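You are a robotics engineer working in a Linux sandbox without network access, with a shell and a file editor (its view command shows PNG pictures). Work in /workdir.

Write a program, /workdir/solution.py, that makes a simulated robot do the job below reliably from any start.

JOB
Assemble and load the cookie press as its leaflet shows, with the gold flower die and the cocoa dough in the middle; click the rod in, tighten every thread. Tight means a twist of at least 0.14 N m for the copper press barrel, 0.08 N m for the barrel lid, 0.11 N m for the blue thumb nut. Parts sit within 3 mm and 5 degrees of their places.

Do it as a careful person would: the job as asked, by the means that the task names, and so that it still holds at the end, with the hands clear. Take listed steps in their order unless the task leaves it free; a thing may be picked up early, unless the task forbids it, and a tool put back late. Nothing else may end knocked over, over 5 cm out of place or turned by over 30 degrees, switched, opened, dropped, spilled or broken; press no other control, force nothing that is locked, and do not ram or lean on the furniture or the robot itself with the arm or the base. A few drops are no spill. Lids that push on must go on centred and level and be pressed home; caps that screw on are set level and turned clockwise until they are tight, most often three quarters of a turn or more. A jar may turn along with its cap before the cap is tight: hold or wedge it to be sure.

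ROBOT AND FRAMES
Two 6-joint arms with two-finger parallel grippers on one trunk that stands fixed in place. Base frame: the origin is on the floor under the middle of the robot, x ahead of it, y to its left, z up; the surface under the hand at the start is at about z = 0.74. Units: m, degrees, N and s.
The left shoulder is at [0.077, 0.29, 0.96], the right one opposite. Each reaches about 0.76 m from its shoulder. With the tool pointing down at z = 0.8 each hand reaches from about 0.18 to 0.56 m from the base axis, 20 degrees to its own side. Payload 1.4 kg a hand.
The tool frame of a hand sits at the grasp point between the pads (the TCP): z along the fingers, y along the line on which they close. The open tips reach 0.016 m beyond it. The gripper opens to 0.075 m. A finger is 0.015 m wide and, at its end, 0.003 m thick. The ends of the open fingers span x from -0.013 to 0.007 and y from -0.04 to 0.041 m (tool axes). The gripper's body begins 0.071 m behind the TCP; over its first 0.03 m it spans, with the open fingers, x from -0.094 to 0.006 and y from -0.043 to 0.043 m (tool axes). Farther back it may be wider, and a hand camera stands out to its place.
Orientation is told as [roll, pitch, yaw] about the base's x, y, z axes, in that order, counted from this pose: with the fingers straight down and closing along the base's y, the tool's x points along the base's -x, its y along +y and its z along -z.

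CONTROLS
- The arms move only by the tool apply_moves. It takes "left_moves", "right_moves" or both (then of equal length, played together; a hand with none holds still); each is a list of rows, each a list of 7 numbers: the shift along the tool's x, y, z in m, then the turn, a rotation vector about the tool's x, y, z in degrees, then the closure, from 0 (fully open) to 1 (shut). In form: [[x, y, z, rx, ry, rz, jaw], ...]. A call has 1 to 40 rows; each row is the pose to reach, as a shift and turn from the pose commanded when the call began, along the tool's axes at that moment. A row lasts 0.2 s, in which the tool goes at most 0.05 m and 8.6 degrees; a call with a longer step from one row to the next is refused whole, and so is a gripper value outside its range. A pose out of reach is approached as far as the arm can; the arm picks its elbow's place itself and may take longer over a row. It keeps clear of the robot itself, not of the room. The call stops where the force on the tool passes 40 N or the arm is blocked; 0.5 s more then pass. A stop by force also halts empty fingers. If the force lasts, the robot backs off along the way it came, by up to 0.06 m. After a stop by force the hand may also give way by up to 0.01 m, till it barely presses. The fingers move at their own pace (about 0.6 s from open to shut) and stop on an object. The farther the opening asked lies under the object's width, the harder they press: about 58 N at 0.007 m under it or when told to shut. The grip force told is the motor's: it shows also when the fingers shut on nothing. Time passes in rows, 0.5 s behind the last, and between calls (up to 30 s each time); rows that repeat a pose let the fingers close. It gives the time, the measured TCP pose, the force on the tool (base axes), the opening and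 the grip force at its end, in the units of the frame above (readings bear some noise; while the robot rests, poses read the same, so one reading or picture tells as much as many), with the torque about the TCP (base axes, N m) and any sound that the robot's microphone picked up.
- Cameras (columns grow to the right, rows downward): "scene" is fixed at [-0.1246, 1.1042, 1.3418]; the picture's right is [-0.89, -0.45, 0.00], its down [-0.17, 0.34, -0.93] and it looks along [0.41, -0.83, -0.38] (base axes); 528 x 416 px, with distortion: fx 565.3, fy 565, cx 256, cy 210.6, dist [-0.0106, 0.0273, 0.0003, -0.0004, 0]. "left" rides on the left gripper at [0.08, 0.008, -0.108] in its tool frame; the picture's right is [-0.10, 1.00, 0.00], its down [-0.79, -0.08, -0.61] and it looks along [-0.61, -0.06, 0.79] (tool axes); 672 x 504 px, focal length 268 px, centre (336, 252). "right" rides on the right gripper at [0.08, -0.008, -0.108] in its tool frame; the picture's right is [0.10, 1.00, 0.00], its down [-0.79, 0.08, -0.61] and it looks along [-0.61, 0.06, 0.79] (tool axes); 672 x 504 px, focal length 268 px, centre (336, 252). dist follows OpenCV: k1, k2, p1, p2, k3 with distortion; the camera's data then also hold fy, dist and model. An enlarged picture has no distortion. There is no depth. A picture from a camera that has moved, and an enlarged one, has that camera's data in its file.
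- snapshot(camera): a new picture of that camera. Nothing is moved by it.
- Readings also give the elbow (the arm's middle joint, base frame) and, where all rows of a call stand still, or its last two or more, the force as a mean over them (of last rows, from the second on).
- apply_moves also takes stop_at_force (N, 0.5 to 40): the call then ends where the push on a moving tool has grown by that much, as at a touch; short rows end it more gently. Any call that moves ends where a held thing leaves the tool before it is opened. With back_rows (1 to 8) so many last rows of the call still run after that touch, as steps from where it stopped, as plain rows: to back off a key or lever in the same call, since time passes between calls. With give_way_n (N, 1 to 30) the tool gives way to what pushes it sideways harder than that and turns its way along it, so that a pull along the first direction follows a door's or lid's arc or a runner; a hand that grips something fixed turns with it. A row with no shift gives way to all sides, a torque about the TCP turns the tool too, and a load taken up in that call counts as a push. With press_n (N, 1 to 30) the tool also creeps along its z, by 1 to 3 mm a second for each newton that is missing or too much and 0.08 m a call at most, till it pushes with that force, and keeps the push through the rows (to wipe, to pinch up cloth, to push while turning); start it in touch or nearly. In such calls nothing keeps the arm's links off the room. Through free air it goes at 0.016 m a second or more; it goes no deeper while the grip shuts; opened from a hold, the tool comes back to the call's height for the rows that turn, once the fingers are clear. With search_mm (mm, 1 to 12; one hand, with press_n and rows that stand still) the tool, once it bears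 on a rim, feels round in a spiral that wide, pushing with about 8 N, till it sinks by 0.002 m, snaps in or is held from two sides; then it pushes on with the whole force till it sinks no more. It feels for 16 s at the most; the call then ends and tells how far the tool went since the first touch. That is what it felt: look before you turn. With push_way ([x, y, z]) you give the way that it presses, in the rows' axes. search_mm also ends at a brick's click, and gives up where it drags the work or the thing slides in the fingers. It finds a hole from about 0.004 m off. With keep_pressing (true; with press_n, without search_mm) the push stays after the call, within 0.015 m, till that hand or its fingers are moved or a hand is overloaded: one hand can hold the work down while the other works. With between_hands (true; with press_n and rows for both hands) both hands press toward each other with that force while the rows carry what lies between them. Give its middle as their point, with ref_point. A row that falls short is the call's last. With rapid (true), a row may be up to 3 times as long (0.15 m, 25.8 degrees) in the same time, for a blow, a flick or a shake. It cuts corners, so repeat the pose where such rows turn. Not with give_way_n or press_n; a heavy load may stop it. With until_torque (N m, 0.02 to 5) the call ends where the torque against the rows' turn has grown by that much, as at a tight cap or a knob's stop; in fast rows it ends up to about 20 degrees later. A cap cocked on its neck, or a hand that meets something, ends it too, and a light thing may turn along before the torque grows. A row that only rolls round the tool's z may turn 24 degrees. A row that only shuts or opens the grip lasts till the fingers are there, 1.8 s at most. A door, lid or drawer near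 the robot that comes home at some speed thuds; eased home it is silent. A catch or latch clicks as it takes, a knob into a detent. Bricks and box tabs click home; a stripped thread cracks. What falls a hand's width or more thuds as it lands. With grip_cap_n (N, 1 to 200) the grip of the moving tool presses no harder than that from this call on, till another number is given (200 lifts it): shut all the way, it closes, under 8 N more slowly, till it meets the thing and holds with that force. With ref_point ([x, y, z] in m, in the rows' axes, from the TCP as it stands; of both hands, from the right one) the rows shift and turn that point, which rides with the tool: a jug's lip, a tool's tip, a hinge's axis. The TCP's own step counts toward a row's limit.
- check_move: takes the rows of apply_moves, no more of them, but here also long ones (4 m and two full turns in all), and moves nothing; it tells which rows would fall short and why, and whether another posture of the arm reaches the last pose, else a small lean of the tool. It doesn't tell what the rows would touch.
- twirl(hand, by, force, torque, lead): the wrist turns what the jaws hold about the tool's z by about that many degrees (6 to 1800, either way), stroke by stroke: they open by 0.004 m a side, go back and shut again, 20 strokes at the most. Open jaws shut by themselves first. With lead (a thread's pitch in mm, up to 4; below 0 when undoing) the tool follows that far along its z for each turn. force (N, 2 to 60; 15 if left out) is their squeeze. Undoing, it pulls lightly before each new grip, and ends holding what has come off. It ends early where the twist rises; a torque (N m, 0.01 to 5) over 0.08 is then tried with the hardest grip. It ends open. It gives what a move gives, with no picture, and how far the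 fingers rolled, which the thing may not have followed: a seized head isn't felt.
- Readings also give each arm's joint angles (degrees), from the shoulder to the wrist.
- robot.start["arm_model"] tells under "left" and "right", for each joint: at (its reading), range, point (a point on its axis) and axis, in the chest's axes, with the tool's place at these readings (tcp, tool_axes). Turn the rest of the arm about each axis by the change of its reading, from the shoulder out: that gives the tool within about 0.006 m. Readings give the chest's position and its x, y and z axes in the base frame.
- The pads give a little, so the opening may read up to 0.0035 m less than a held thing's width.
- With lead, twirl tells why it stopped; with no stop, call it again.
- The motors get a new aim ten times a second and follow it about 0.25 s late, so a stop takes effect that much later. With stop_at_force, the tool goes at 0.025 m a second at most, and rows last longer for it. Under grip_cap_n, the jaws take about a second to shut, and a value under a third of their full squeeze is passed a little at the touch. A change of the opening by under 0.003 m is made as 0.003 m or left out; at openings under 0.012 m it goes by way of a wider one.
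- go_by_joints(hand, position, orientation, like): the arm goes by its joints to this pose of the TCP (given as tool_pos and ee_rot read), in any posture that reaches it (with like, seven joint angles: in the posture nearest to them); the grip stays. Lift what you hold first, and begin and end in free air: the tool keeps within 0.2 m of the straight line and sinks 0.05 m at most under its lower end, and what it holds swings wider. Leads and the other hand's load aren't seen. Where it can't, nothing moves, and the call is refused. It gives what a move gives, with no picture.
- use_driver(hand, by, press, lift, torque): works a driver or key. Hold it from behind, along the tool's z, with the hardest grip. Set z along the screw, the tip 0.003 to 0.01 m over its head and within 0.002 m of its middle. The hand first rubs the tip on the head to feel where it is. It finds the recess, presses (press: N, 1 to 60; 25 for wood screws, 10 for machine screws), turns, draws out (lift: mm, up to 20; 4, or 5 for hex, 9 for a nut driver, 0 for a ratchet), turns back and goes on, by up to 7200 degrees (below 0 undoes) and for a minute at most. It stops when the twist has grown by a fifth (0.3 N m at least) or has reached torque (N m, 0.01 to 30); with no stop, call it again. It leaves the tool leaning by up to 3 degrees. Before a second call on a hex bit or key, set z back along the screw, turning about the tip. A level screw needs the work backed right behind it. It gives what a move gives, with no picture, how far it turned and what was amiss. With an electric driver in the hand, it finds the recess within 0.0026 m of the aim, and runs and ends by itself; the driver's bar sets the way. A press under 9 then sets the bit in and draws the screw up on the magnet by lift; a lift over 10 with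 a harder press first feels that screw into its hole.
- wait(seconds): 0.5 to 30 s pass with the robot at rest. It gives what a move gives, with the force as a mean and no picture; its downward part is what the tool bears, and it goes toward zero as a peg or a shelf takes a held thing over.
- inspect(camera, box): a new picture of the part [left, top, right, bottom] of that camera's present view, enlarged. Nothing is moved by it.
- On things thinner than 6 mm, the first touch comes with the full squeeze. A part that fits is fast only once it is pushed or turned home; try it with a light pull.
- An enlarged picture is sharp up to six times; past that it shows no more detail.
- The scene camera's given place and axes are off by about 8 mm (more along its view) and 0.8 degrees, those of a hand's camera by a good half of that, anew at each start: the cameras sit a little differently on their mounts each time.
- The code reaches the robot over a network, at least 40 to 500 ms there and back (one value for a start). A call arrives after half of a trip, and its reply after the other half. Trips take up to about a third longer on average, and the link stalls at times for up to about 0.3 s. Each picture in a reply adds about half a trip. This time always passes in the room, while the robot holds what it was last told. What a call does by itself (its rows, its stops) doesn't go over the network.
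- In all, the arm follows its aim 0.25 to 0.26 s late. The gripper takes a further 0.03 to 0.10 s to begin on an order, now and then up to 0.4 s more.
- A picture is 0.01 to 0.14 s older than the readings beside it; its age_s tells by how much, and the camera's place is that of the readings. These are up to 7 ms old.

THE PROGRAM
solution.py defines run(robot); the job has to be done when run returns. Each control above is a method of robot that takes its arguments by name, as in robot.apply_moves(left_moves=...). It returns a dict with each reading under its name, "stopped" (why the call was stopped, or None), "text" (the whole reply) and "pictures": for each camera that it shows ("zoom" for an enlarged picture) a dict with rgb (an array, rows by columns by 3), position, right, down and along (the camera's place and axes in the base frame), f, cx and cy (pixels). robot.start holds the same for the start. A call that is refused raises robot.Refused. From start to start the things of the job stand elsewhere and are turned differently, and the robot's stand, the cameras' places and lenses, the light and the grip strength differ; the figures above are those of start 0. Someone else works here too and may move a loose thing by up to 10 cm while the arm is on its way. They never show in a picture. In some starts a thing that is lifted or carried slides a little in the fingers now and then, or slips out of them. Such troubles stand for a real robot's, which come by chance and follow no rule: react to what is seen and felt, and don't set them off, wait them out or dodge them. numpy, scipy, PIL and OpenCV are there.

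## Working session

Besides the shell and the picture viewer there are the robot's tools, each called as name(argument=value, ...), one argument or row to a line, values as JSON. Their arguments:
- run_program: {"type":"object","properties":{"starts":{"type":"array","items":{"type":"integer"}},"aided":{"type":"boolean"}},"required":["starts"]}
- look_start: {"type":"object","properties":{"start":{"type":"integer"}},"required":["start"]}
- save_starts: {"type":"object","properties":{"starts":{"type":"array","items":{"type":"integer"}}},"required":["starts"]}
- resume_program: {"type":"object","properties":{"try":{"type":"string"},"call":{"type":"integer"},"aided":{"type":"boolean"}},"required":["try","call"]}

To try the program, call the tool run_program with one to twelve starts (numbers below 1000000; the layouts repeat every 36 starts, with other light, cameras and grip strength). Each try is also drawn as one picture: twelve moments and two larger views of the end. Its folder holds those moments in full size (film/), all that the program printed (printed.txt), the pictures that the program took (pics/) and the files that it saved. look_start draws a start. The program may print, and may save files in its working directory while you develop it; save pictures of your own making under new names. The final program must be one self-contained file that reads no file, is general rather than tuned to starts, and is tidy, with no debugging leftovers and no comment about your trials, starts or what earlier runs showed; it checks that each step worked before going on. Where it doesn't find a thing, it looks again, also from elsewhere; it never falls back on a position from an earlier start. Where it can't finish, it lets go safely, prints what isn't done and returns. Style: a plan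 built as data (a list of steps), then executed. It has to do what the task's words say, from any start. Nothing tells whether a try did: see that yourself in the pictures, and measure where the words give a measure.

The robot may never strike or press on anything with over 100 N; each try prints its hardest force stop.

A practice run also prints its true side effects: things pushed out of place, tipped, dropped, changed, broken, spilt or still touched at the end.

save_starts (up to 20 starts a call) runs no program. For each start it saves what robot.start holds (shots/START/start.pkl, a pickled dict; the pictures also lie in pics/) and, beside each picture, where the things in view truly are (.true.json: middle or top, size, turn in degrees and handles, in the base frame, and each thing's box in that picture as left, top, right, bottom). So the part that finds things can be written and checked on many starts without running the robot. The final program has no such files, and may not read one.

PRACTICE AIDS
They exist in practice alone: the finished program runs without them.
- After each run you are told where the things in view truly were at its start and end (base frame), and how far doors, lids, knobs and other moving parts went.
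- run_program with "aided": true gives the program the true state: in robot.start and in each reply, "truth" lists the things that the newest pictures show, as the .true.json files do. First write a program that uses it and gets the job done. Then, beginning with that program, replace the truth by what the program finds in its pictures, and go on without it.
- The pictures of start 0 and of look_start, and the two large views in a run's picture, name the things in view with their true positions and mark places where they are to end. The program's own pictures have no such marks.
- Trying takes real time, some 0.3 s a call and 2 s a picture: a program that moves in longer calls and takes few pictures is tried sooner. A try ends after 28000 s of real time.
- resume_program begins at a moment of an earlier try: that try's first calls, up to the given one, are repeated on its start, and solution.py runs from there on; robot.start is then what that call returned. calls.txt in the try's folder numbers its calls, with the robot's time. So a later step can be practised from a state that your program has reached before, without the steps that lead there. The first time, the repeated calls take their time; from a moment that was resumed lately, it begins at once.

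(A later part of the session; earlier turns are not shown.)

run_program(
  starts=[57,59,87,148,154,161,167,135,137,141],
)

```text
start 57: the program ran to its end; ended at 850 s after 512 calls; force stops 0; side effects: cp dough1 broken; picture: runs/127_start57/film.png
truly, at the start (base frame, m): cookie press foot middle [0.55, 0.07, 0.756], turned 37.0 degrees; flower die middle [0.433, 0.307, 0.763], turned -96.0 degrees; honey dough round middle [0.492, -0.13, 0.759], turned -83.0 degrees; cocoa dough round middle [0.427, -0.102, 0.759], turned -83.0 degrees; honey dough round middle [0.435, -0.172, 0.759], turned -83.0 degrees; press piston middle [0.33, 0.002, 0.753], turned -58.0 degrees; press handle middle [0.603, -0.076, 0.746], turned 91.0 degrees; copper press barrel middle [0.44, 0.189, 0.765], turned 6.0 degrees; piston rod middle [0.662, 0.032, 0.795], turned -52.0 degrees; barrel lid middle [0.361, 0.102, 0.751], turned 17.0 degrees; blue thumb nut middle [0.384, 0.21, 0.748], turned 108.0 degrees; dough plate middle [0.451, -0.135, 0.746], turned -83.0 degrees; star die middle [0.353, 0.316, 0.763], turned -96.0 degrees; die holder middle [0.433, 0.307, 0.75], turned -96.0 degrees; ribbon die middle [0.512, 0.299, 0.763], turned -96.0 degrees; rod holder middle [0.662, 0.032, 0.756], turned -52.0 degrees
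truly, at the end (base frame, m): cookie press foot middle [0.346, 0.214, 0.756], turned 52.0 degrees; flower die middle [0.346, 0.213, 0.76], turned -137.0 degrees; honey dough round middle [-10.65, -0.35, -59.985], turned -10.0 degrees; cocoa dough round middle [0.345, 0.212, 0.804], turned -51.0 degrees; honey dough round middle [0.346, 0.212, 0.775], turned 23.0 degrees; press piston middle [0.346, 0.214, 0.835], turned -27.0 degrees; press handle middle [0.603, -0.076, 0.746], turned 91.0 degrees; copper press barrel middle [0.346, 0.214, 0.82], turned 14.0 degrees; piston rod middle [0.345, 0.214, 0.881], turned -50.0 degrees; barrel lid middle [0.361, 0.102, 0.751], turned 17.0 degrees; blue thumb nut middle [0.352, 0.412, 0.748], turned -102.0 degrees; star die middle [0.353, 0.316, 0.763], turned -96.0 degrees; die holder middle [0.433, 0.307, 0.75], turned -96.0 degrees; ribbon die middle [0.512, 0.299, 0.763], turned -96.0 degrees; dough plate middle [0.451, -0.135, 0.746], turned -83.0 degrees; sugar bee middle [0.595, 0.46, 0.764], turned 0.0 degrees
[512] done t 850 real 793

start 59: the program ran to its end; ended at 601 s after 420 calls; force stops 0; side effects: none; picture: runs/127_start59/film.png
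truly, at the start (base frame, m): cookie press foot middle [0.339, 0.262, 0.756], turned -32.0 degrees; flower die middle [0.479, 0.458, 0.763], turned -83.0 degrees; honey dough round middle [0.401, -0.001, 0.759], turned -88.0 degrees; cocoa dough round middle [0.338, 0.033, 0.759], turned -88.0 degrees; honey dough round middle [0.34, -0.038, 0.759], turned -88.0 degrees; press piston middle [0.496, 0.192, 0.753], turned 78.0 degrees; press handle middle [0.626, -0.014, 0.746], turned 79.0 degrees; copper press barrel middle [0.488, 0.304, 0.765], turned -115.0 degrees; piston rod middle [0.5, 0.052, 0.795], turned -87.0 degrees; barrel lid middle [0.62, 0.102, 0.751], turned 164.0 degrees; blue thumb nut middle [0.4, 0.151, 0.748], turned -159.0 degrees; star die middle [0.399, 0.448, 0.763], turned -83.0 degrees; dough plate middle [0.36, -0.002, 0.746], turned -88.0 degrees; die holder middle [0.479, 0.458, 0.75], turned -83.0 degrees; rod holder middle [0.5, 0.052, 0.756], turned -87.0 degrees; ribbon die middle [0.558, 0.469, 0.763], turned -83.0 degrees
truly, at the end (base frame, m): cookie press foot middle [0.351, 0.307, 0.756], turned -34.0 degrees; flower die middle [0.35, 0.307, 0.76], turned -124.0 degrees; press piston middle [0.351, 0.307, 0.861], turned 77.0 degrees; press handle middle [0.626, -0.014, 0.746], turned 79.0 degrees; copper press barrel middle [0.351, 0.307, 0.82], turned -81.0 degrees; piston rod middle [0.351, 0.307, 0.906], turned -166.0 degrees; barrel lid middle [0.62, 0.102, 0.751], turned 164.0 degrees; blue thumb nut middle [0.4, 0.151, 0.748], turned -159.0 degrees; star die middle [0.399, 0.448, 0.763], turned -83.0 degrees; die holder middle [0.479, 0.458, 0.75], turned -83.0 degrees; ribbon die middle [0.558, 0.469, 0.763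], turned -83.0 degrees; dough plate middle [0.36, -0.002, 0.746], turned -88.0 degrees; rod holder middle [0.5, 0.052, 0.756], turned -87.0 degrees
[420] done t 601 real 571

start 87: the program ran to its end; ended at 589 s after 449 calls; force stops 0; side effects: none; picture: runs/127_start87/film.png
truly, at the start (base frame, m): cookie press foot middle [0.521, 0.004, 0.756], turned 104.0 degrees; flower die middle [0.33, 0.26, 0.763], turned -92.0 degrees; honey dough round middle [0.353, -0.156, 0.759], turned -95.0 degrees; cocoa dough round middle [0.295, -0.115, 0.759], turned -95.0 degrees; honey dough round middle [0.288, -0.186, 0.759], turned -95.0 degrees; press piston middle [0.287, 0.086, 0.753], turned 141.0 degrees; press handle middle [0.522, -0.187, 0.746], turned 15.0 degrees; copper press barrel middle [0.418, 0.379, 0.765], turned 7.0 degrees; piston rod middle [0.493, -0.114, 0.795], turned -71.0 degrees; barrel lid middle [0.457, 0.122, 0.751], turned -111.0 degrees; blue thumb nut middle [0.298, 0.015, 0.748], turned -132.0 degrees; dough plate middle [0.312, -0.152, 0.746], turned -95.0 degrees; star die middle [0.25, 0.263, 0.763], turned -92.0 degrees; die holder middle [0.33, 0.26, 0.75], turned -92.0 degrees; ribbon die middle [0.41, 0.257, 0.763], turned -92.0 degrees; sugar bee middle [0.495, 0.46, 0.764], turned 0.0 degrees
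truly, at the end (base frame, m): cookie press foot middle [0.338, 0.174, 0.756], turned 90.0 degrees; flower die middle [0.337, 0.174, 0.76], turned -154.0 degrees; press piston middle [0.338, 0.173, 0.861], turned 171.0 degrees; press handle middle [0.522, -0.187, 0.746], turned 15.0 degrees; copper press barrel middle [0.338, 0.174, 0.82], turned 67.0 degrees; piston rod middle [0.338, 0.173, 0.906], turned -28.0 degrees; barrel lid middle [0.457, 0.122, 0.751], turned -111.0 degrees; star die middle [0.25, 0.263, 0.763], turned -92.0 degrees; die holder middle [0.33, 0.26, 0.75], turned -92.0 degrees; ribbon die middle [0.41, 0.257, 0.763], turned -92.0 degrees; dough plate middle [0.312, -0.152, 0.746], turned -95.0 degrees; sugar bee middle [0.495, 0.46, 0.764], turned 0.0 degrees; rod holder middle [0.493, -0.114, 0.756], turned -71.0 degrees; sugar flower middle [0.495, 0.505, 0.762], turned 0.0 degrees
[105] insert barrel: the left arm was stopped: stopped in row 7 (left hand): the held thing left the tool; the commanded pose is now the measured one
[449] done t 589 real 580

start 148: the program ran to its end; ended at 543 s after 409 calls; force stops 0; side effects: none; picture: runs/127_start148/film.png
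truly, at the start (base frame, m): cookie press foot middle [0.404, 0.074, 0.756], turned -175.0 degrees; flower die middle [0.396, 0.369, 0.763], turned -91.0 degrees; honey dough round middle [0.366, -0.102, 0.759], turned -101.0 degrees; cocoa dough round middle [0.312, -0.056, 0.759], turned -101.0 degrees; honey dough round middle [0.299, -0.126, 0.759], turned -101.0 degrees; press piston middle [0.515, 0.087, 0.753], turned -83.0 degrees; press handle middle [0.604, -0.112, 0.746], turned -19.0 degrees; copper press barrel middle [0.53, 0.21, 0.765], turned 46.0 degrees; piston rod middle [0.561, -0.018, 0.795], turned -83.0 degrees; barrel lid middle [0.312, 0.196, 0.751], turned -14.0 degrees; blue thumb nut middle [0.42, 0.178, 0.748], turned 113.0 degrees; dough plate middle [0.326, -0.094, 0.746], turned -101.0 degrees; star die middle [0.316, 0.37, 0.763], turned -91.0 degrees; die holder middle [0.396, 0.369, 0.75], turned -91.0 degrees; rod holder middle [0.561, -0.018, 0.756], turned -83.0 degrees; ribbon die middle [0.476, 0.369, 0.763], turned -91.0 degrees
truly, at the end (base frame, m): cookie press foot middle [0.377, 0.28, 0.756], turned 170.0 degrees; flower die middle [0.377, 0.28, 0.76], turned -104.0 degrees; press piston middle [0.377, 0.28, 0.861], turned -53.0 degrees; press handle middle [0.604, -0.112, 0.746], turned -19.0 degrees; copper press barrel middle [0.377, 0.28, 0.82], turned 77.0 degrees; piston rod middle [0.377, 0.28, 0.906], turned -45.0 degrees; barrel lid middle [0.312, 0.196, 0.751], turned -14.0 degrees; blue thumb nut middle [0.42, 0.178, 0.748], turned 113.0 degrees; star die middle [0.316, 0.37, 0.763], turned -91.0 degrees; die holder middle [0.396, 0.369, 0.75], turned -91.0 degrees; ribbon die middle [0.476, 0.369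, 0.763], turned -91.0 degrees; sugar bee middle [0.495, 0.51, 0.764], turned 0.0 degrees; sugar flower middle [0.495, 0.555, 0.762], turned 0.0 degrees; dough plate middle [0.326, -0.094, 0.746], turned -101.0 degrees; sugar bee middle [0.495, 0.6, 0.764], turned 0.0 degrees
[409] done t 543 real 551

start 154: the program ran to its end; ended at 769 s after 483 calls; force stops 0; side effects: none; picture: runs/127_start154/film.png
truly, at the start (base frame, m): cookie press foot middle [0.572, 0.155, 0.756], turned 82.0 degrees; flower die middle [0.491, 0.308, 0.763], turned -88.0 degrees; honey dough round middle [0.431, -0.045, 0.759], turned -95.0 degrees; cocoa dough round middle [0.373, -0.004, 0.759], turned -95.0 degrees; honey dough round middle [0.367, -0.075, 0.759], turned -95.0 degrees; press piston middle [0.322, 0.168, 0.753], turned -61.0 degrees; press handle middle [0.54, -0.103, 0.746], turned 147.0 degrees; copper press barrel middle [0.291, 0.332, 0.765], turned -100.0 degrees; piston rod middle [0.565, -0.013, 0.795], turned -95.0 degrees; barrel lid middle [0.411, 0.15, 0.751], turned -38.0 degrees; blue thumb nut middle [0.268, 0.029, 0.748], turned -115.0 degrees; dough plate middle [0.39, -0.041, 0.746], turned -95.0 degrees; star die middle [0.411, 0.305, 0.763], turned -88.0 degrees; die holder middle [0.491, 0.308, 0.75], turned -88.0 degrees; rod holder middle [0.565, -0.013, 0.756], turned -95.0 degrees; ribbon die middle [0.571, 0.311, 0.763], turned -88.0 degrees
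truly, at the end (base frame, m): cookie press foot middle [0.322, 0.196, 0.756], turned 68.0 degrees; flower die middle [0.322, 0.195, 0.76], turned -147.0 degrees; press piston middle [0.322, 0.195, 0.861], turned -43.0 degrees; press handle middle [0.54, -0.103, 0.746], turned 147.0 degrees; copper press barrel middle [0.322, 0.196, 0.82], turned 71.0 degrees; piston rod middle [0.322, 0.195, 0.906], turned -58.0 degrees; barrel lid middle [0.411, 0.15, 0.751], turned -38.0 degrees; blue thumb nut middle [0.268, 0.029, 0.748], turned -115.0 degrees; star die middle [0.411, 0.305, 0.763], turned -88.0 degrees; die holder middle [0.491, 0.308, 0.75], turned -88.0 degrees; dough plate middle [0.39, -0.041, 0.746], turned -95.0 degrees; ribbon die middle [0.571, 0.311, 0.763], turned -88.0 degrees; rod holder middle [0.56, -0.016, 0.756], turned -95.0 degrees
[483] done t 769 real 716

start 161: the program ran to its end; ended at 1263 s after 608 calls; force stops 0; side effects: none; picture: runs/127_start161/film.png
truly, at the start (base frame, m): cookie press foot middle [0.551, 0.098, 0.756], turned -156.0 degrees; flower die middle [0.486, 0.311, 0.763], turned -90.0 degrees; honey dough round middle [0.407, -0.033, 0.759], turned -76.0 degrees; cocoa dough round middle [0.339, -0.014, 0.759], turned -76.0 degrees; honey dough round middle [0.356, -0.083, 0.759], turned -76.0 degrees; press piston middle [0.391, 0.21, 0.753], turned -166.0 degrees; press handle middle [0.713, -0.127, 0.746], turned -27.0 degrees; copper press barrel middle [0.511, 0.203, 0.765], turned 173.0 degrees; piston rod middle [0.528, -0.031, 0.795], turned -83.0 degrees; barrel lid middle [0.286, 0.227, 0.751], turned -55.0 degrees; blue thumb nut middle [0.421, 0.103, 0.748],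 turned -71.0 degrees; dough plate middle [0.367, -0.043, 0.746], turned -76.0 degrees; star die middle [0.406, 0.311, 0.763], turned -90.0 degrees; rod holder middle [0.528, -0.031, 0.756], turned -83.0 degrees; die holder middle [0.486, 0.311, 0.75], turned -90.0 degrees; sugar bee middle [0.545, 0.51, 0.764], turned 0.0 degrees
truly, at the end (base frame, m): cookie press foot middle [0.352, 0.138, 0.756], turned 81.0 degrees; honey dough round middle [0.407, -0.033, 0.759], turned -76.0 degrees; cocoa dough round middle [0.339, -0.014, 0.759], turned -76.0 degrees; honey dough round middle [0.351, 0.139, 0.879], turned -52.0 degrees; press piston middle [0.391, 0.21, 0.753], turned -166.0 degrees; press handle middle [0.713, -0.127, 0.746], turned -27.0 degrees; copper press barrel middle [0.352, 0.138, 0.82], turned 35.0 degrees; piston rod middle [0.528, -0.031, 0.795], turned -83.0 degrees; barrel lid middle [0.286, 0.227, 0.751], turned -55.0 degrees; blue thumb nut middle [0.421, 0.103, 0.748], turned -71.0 degrees; star die middle [0.399, 0.342, 0.763], turned -91.0 degrees; die holder middle [0.476, 0.338, 0.75], turned -98.0 degrees; ribbon die middle [0.555, 0.325, 0.763], turned -98.0 degrees; pick holder middle [0.545, 0.645, 0.752], turned -90.0 degrees; honey-topped comb cake middle [0.63, 0.586, 0.756], turned -90.0 degrees; dough plate middle [0.367, -0.043, 0.746], turned -76.0 degrees
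[298] insert honey: the honey is not in its place
[399] insert honey: the honey is not where it was
[451] insert honey: the honey is not where a hand can get at it
[460] insert honey: the honey is not where a hand can get at it
[472] insert honey: the honey is not where it was
[524] insert honey: the honey is not to be seen anywhere
[533] insert honey: the honey is not where a hand can get at it
[545] insert honey: the honey is not where it was
[598] insert honey: the honey is not to be seen anywhere
[607] insert honey: the honey is not where a hand can get at it
[608] Not done from insert honey

start 167: the program ran to its end; ended at 659 s after 425 calls; force stops 0; side effects: none; picture: runs/127_start167/film.png
truly, at the start (base frame, m): cookie press foot middle [0.339, 0.262, 0.756], turned -32.0 degrees; flower die middle [0.479, 0.458, 0.763], turned -83.0 degrees; honey dough round middle [0.401, -0.001, 0.759], turned -88.0 degrees; cocoa dough round middle [0.338, 0.033, 0.759], turned -88.0 degrees; honey dough round middle [0.34, -0.038, 0.759], turned -88.0 degrees; press piston middle [0.496, 0.192, 0.753], turned 78.0 degrees; press handle middle [0.626, -0.014, 0.746], turned 79.0 degrees; copper press barrel middle [0.488, 0.304, 0.765], turned -115.0 degrees; piston rod middle [0.5, 0.052, 0.795], turned -87.0 degrees; barrel lid middle [0.62, 0.102, 0.751], turned 164.0 degrees; blue thumb nut middle [0.4, 0.151, 0.748], turned -159.0 degrees; star die middle [0.399, 0.448, 0.763], turned -83.0 degrees; dough plate middle [0.36, -0.002, 0.746], turned -88.0 degrees; rod holder middle [0.5, 0.052, 0.756], turned -87.0 degrees; die holder middle [0.479, 0.458, 0.75], turned -83.0 degrees; ribbon die middle [0.558, 0.469, 0.763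], turned -83.0 degrees
truly, at the end (base frame, m): cookie press foot middle [0.354, 0.308, 0.756], turned -33.0 degrees; flower die middle [0.354, 0.308, 0.76], turned -122.0 degrees; honey dough round middle [0.353, 0.307, 0.833], turned -12.0 degrees; press piston middle [0.354, 0.308, 0.861], turned 76.0 degrees; press handle middle [0.626, -0.014, 0.746], turned 79.0 degrees; copper press barrel middle [0.354, 0.308, 0.82], turned -93.0 degrees; piston rod middle [0.354, 0.308, 0.906], turned -166.0 degrees; barrel lid middle [0.62, 0.102, 0.751], turned 164.0 degrees; blue thumb nut middle [0.4, 0.151, 0.748], turned -159.0 degrees; star die middle [0.399, 0.448, 0.763], turned -83.0 degrees; die holder middle [0.479, 0.458, 0.75], turned -83.0 degrees; ribbon die middle [0.558, 0.469, 0.763], turned -83.0 degrees; rod holder middle [0.498, 0.052, 0.756], turned -87.0 degrees; dough plate middle [0.36, -0.002, 0.746], turned -88.0 degrees
[101] insert barrel: the barrel is not where it was
[425] done t 659 real 608

start 135: the program ran to its end; ended at 693 s after 431 calls; force stops 0; side effects: cp dough3 broken; picture: runs/127_start135/film.png
truly, at the start (base frame, m): cookie press foot middle [0.406, 0.139, 0.756], turned 40.0 degrees; flower die middle [0.337, 0.358, 0.763], turned -92.0 degrees; honey dough round middle [0.36, -0.06, 0.759], turned -92.0 degrees; cocoa dough round middle [0.299, -0.023, 0.759], turned -92.0 degrees; honey dough round middle [0.297, -0.094, 0.759], turned -92.0 degrees; press piston middle [0.377, 0.235, 0.753], turned -92.0 degrees; press handle middle [0.56, 0.003, 0.746], turned 64.0 degrees; copper press barrel middle [0.528, 0.118, 0.765], turned -46.0 degrees; piston rod middle [0.47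, -0.011, 0.795], turned -76.0 degrees; barrel lid middle [0.259, 0.077, 0.751], turned -178.0 degrees; blue thumb nut middle [0.305, 0.149, 0.748], turned 112.0 degrees; dough plate middle [0.319, -0.059, 0.746], turned -92.0 degrees; ribbon die middle [0.417, 0.356, 0.763], turned -92.0 degrees; rod holder middle [0.47, -0.011, 0.756], turned -76.0 degrees; die holder middle [0.337, 0.358, 0.75], turned -92.0 degrees; star die middle [0.257, 0.36, 0.763], turned -92.0 degrees
truly, at the end (base frame, m): cookie press foot middle [0.358, 0.262, 0.756], turned -14.0 degrees; flower die middle [0.357, 0.261, 0.76], turned -141.0 degrees; cocoa dough round middle [0.356, 0.261, 0.804], turned -76.0 degrees; press piston middle [0.355, 0.261, 0.84], turned -99.0 degrees; press handle middle [0.56, 0.003, 0.746], turned 64.0 degrees; copper press barrel middle [0.358, 0.262, 0.82], turned 51.0 degrees; piston rod middle [0.34, 0.255, 0.883], turned -175.0 degrees; barrel lid middle [0.259, 0.077, 0.751], turned -178.0 degrees; blue thumb nut middle [0.305, 0.149, 0.748], turned 112.0 degrees; star die middle [0.257, 0.36, 0.763], turned -92.0 degrees; die holder middle [0.337, 0.358, 0.75], turned -92.0 degrees; ribbon die middle [0.417, 0.356, 0.763], turned -92.0 degrees; rod holder middle [0.469, -0.01, 0.756], turned -76.0 degrees; dough plate middle [0.319, -0.059, 0.746], turned -92.0 degrees; sugar flower middle [0.495, 0.555, 0.762], turned 0.0 degrees
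[431] done t 693 real 646

start 137: the program ran to its end; ended at 723 s after 448 calls; force stops 0; side effects: none; picture: runs/127_start137/film.png
truly, at the start (base frame, m): cookie press foot middle [0.433, 0.13, 0.756], turned -5.0 degrees; flower die middle [0.362, 0.341, 0.763], turned -105.0 degrees; honey dough round middle [0.35, -0.067, 0.759], turned -90.0 degrees; cocoa dough round middle [0.288, -0.032, 0.759], turned -90.0 degrees; honey dough round middle [0.288, -0.103, 0.759], turned -90.0 degrees; press piston middle [0.233, 0.238, 0.753], turned 47.0 degrees; press handle middle [0.55, 0.157, 0.746], turned 56.0 degrees; copper press barrel middle [0.566, 0.258, 0.765], turned 16.0 degrees; piston rod middle [0.49, -0.057, 0.795], turned -119.0 degrees; barrel lid middle [0.331, 0.211, 0.751], turned -20.0 degrees; blue thumb nut middle [0.504, -0.128, 0.748], turned -2.0 degrees; dough plate middle [0.309, -0.067, 0.746], turned -90.0 degrees; ribbon die middle [0.439, 0.32, 0.763], turned -105.0 degrees; die holder middle [0.362, 0.341, 0.75], turned -105.0 degrees; star die middle [0.285, 0.361, 0.763], turned -105.0 degrees; rod holder middle [0.49, -0.057, 0.756], turned -119.0 degrees
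truly, at the end (base frame, m): cookie press foot middle [0.367, 0.246, 0.756], turned -41.0 degrees; flower die middle [0.367, 0.246, 0.76], turned -139.0 degrees; press piston middle [0.366, 0.246, 0.861], turned 124.0 degrees; press handle middle [0.55, 0.157, 0.746], turned 56.0 degrees; copper press barrel middle [0.367, 0.246, 0.82], turned 70.0 degrees; piston rod middle [0.366, 0.246, 0.906], turned -90.0 degrees; barrel lid middle [0.322, 0.438, 0.751], turned 25.0 degrees; blue thumb nut middle [0.504, -0.128, 0.748], turned -2.0 degrees; star die middle [0.285, 0.361, 0.763], turned -105.0 degrees; die holder middle [0.362, 0.341, 0.75], turned -105.0 degrees; ribbon die middle [0.439, 0.32, 0.763], turned -105.0 degrees; sugar bee middle [0.495, 0.51, 0.764], turned 0.0 degrees; dough plate middle [0.309, -0.067, 0.746], turned -90.0 degrees; rod holder middle [0.487, -0.056, 0.756], turned -119.0 degrees; sugar flower middle [0.495, 0.555, 0.762], turned 0.0 degrees
[448] done t 723 real 705

start 141: the program ran to its end; ended at 728 s after 414 calls; force stops 0; side effects: none; picture: runs/127_start141/film.png
truly, at the start (base frame, m): cookie press foot middle [0.351, 0.092, 0.756], turned 58.0 degrees; flower die middle [0.446, 0.294, 0.763], turned -99.0 degrees; honey dough round middle [0.375, -0.093, 0.759], turned -104.0 degrees; cocoa dough round middle [0.324, -0.044, 0.759], turned -104.0 degrees; honey dough round middle [0.307, -0.113, 0.759], turned -104.0 degrees; press piston middle [0.403, 0.412, 0.753], turned 157.0 degrees; press handle middle [0.54, -0.118, 0.746], turned -63.0 degrees; copper press barrel middle [0.494, 0.134, 0.765], turned 76.0 degrees; piston rod middle [0.483, 0.014, 0.795], turned -88.0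 degrees; barrel lid middle [0.267, 0.204, 0.751], turned -120.0 degrees; blue thumb nut middle [0.276, 0.333, 0.748], turned -126.0 degrees; dough plate middle [0.335, -0.083, 0.746], turned -104.0 degrees; rod holder middle [0.483, 0.014, 0.756], turned -88.0 degrees; star die middle [0.367, 0.307, 0.763], turned -99.0 degrees; die holder middle [0.446, 0.294, 0.75], turned -99.0 degrees; ribbon die middle [0.525, 0.28, 0.763], turned -99.0 degrees
truly, at the end (base frame, m): cookie press foot middle [0.374, 0.217, 0.756], turned 22.0 degrees; flower die middle [0.374, 0.217, 0.76], turned -125.0 degrees; press piston middle [0.374, 0.217, 0.861], turned 126.0 degrees; press handle middle [0.54, -0.118, 0.746], turned -63.0 degrees; copper press barrel middle [0.374, 0.217, 0.82], turned 69.0 degrees; piston rod middle [0.374, 0.217, 0.906], turned -180.0 degrees; barrel lid middle [0.267, 0.204, 0.751], turned -120.0 degrees; blue thumb nut middle [0.276, 0.333, 0.748], turned -126.0 degrees; star die middle [0.367, 0.307, 0.763], turned -99.0 degrees; die holder middle [0.446, 0.294, 0.75], turned -99.0 degrees; ribbon die middle [0.525, 0.28, 0.763], turned -99.0 degrees; rod holder middle [0.482, 0.015, 0.756], turned -88.0 degrees; sugar bee middle [0.495, 0.51, 0.764], turned 0.0 degrees; dough plate middle [0.335, -0.083, 0.746], turned -104.0 degrees; cookie press leaflet middle [0.706, 0.163, 0.873], turned -92.0 degrees; sugar flower middle [0.495, 0.555, 0.762], turned 0.0 degrees
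[414] done t 727 real 671
```

```bash
cd /workdir && ls runs | tail -15 && grep -H 'flick\|HEARD' runs/127_*/trace.txt | head -80
```

```text
123_start161
123_start167
124_start167
125_start167
126_start167
127_start135
127_start137
127_start141
127_start148
127_start154
127_start161
127_start167
127_start57
127_start59
127_start87
runs/127_start135/trace.txt:[267]   HEARD heard: thud
runs/127_start135/trace.txt:[431]   HEARD heard: snap, crash
runs/127_start135/trace.txt:[431]   flick bottom -31.3
runs/127_start137/trace.txt:[273]   HEARD heard: thud
runs/127_start137/trace.txt:[448]   HEARD heard: snap
runs/127_start137/trace.txt:[448]   flick bottom -32.1
runs/127_start141/trace.txt:[252]   HEARD heard: thud
runs/127_start141/trace.txt:[414]   HEARD heard: snap
runs/127_start141/trace.txt:[414]   flick bottom -34.4
runs/127_start148/trace.txt:[250]   HEARD heard: thud
runs/127_start148/trace.txt:[409]   HEARD heard: snap
runs/127_start148/trace.txt:[409]   flick bottom -32.9
runs/127_start154/trace.txt:[288]   HEARD heard: thud
runs/127_start154/trace.txt:[483]   HEARD heard: snap
runs/127_start154/trace.txt:[483]   flick bottom -33.3
runs/127_start167/trace.txt:[262]   HEARD heard: thud
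runs/127_start167/trace.txt:[425]   HEARD heard: snap
runs/127_start167/trace.txt:[425]   flick bottom -30.9
runs/127_start57/trace.txt:[311]   HEARD heard: thud
runs/127_start57/trace.txt:[512]   HEARD heard: snap, crash
runs/127_start57/trace.txt:[512]   flick bottom -34.3
runs/127_start59/trace.txt:[264]   HEARD heard: thud
runs/127_start59/trace.txt:[420]   HEARD heard: snap
runs/127_start59/trace.txt:[420]   flick bottom -31.6
runs/127_start87/trace.txt:[248]   HEARD heard: thud
runs/127_start87/trace.txt:[449]   HEARD heard: snap
runs/127_start87/trace.txt:[449]   flick bottom -32.6
```

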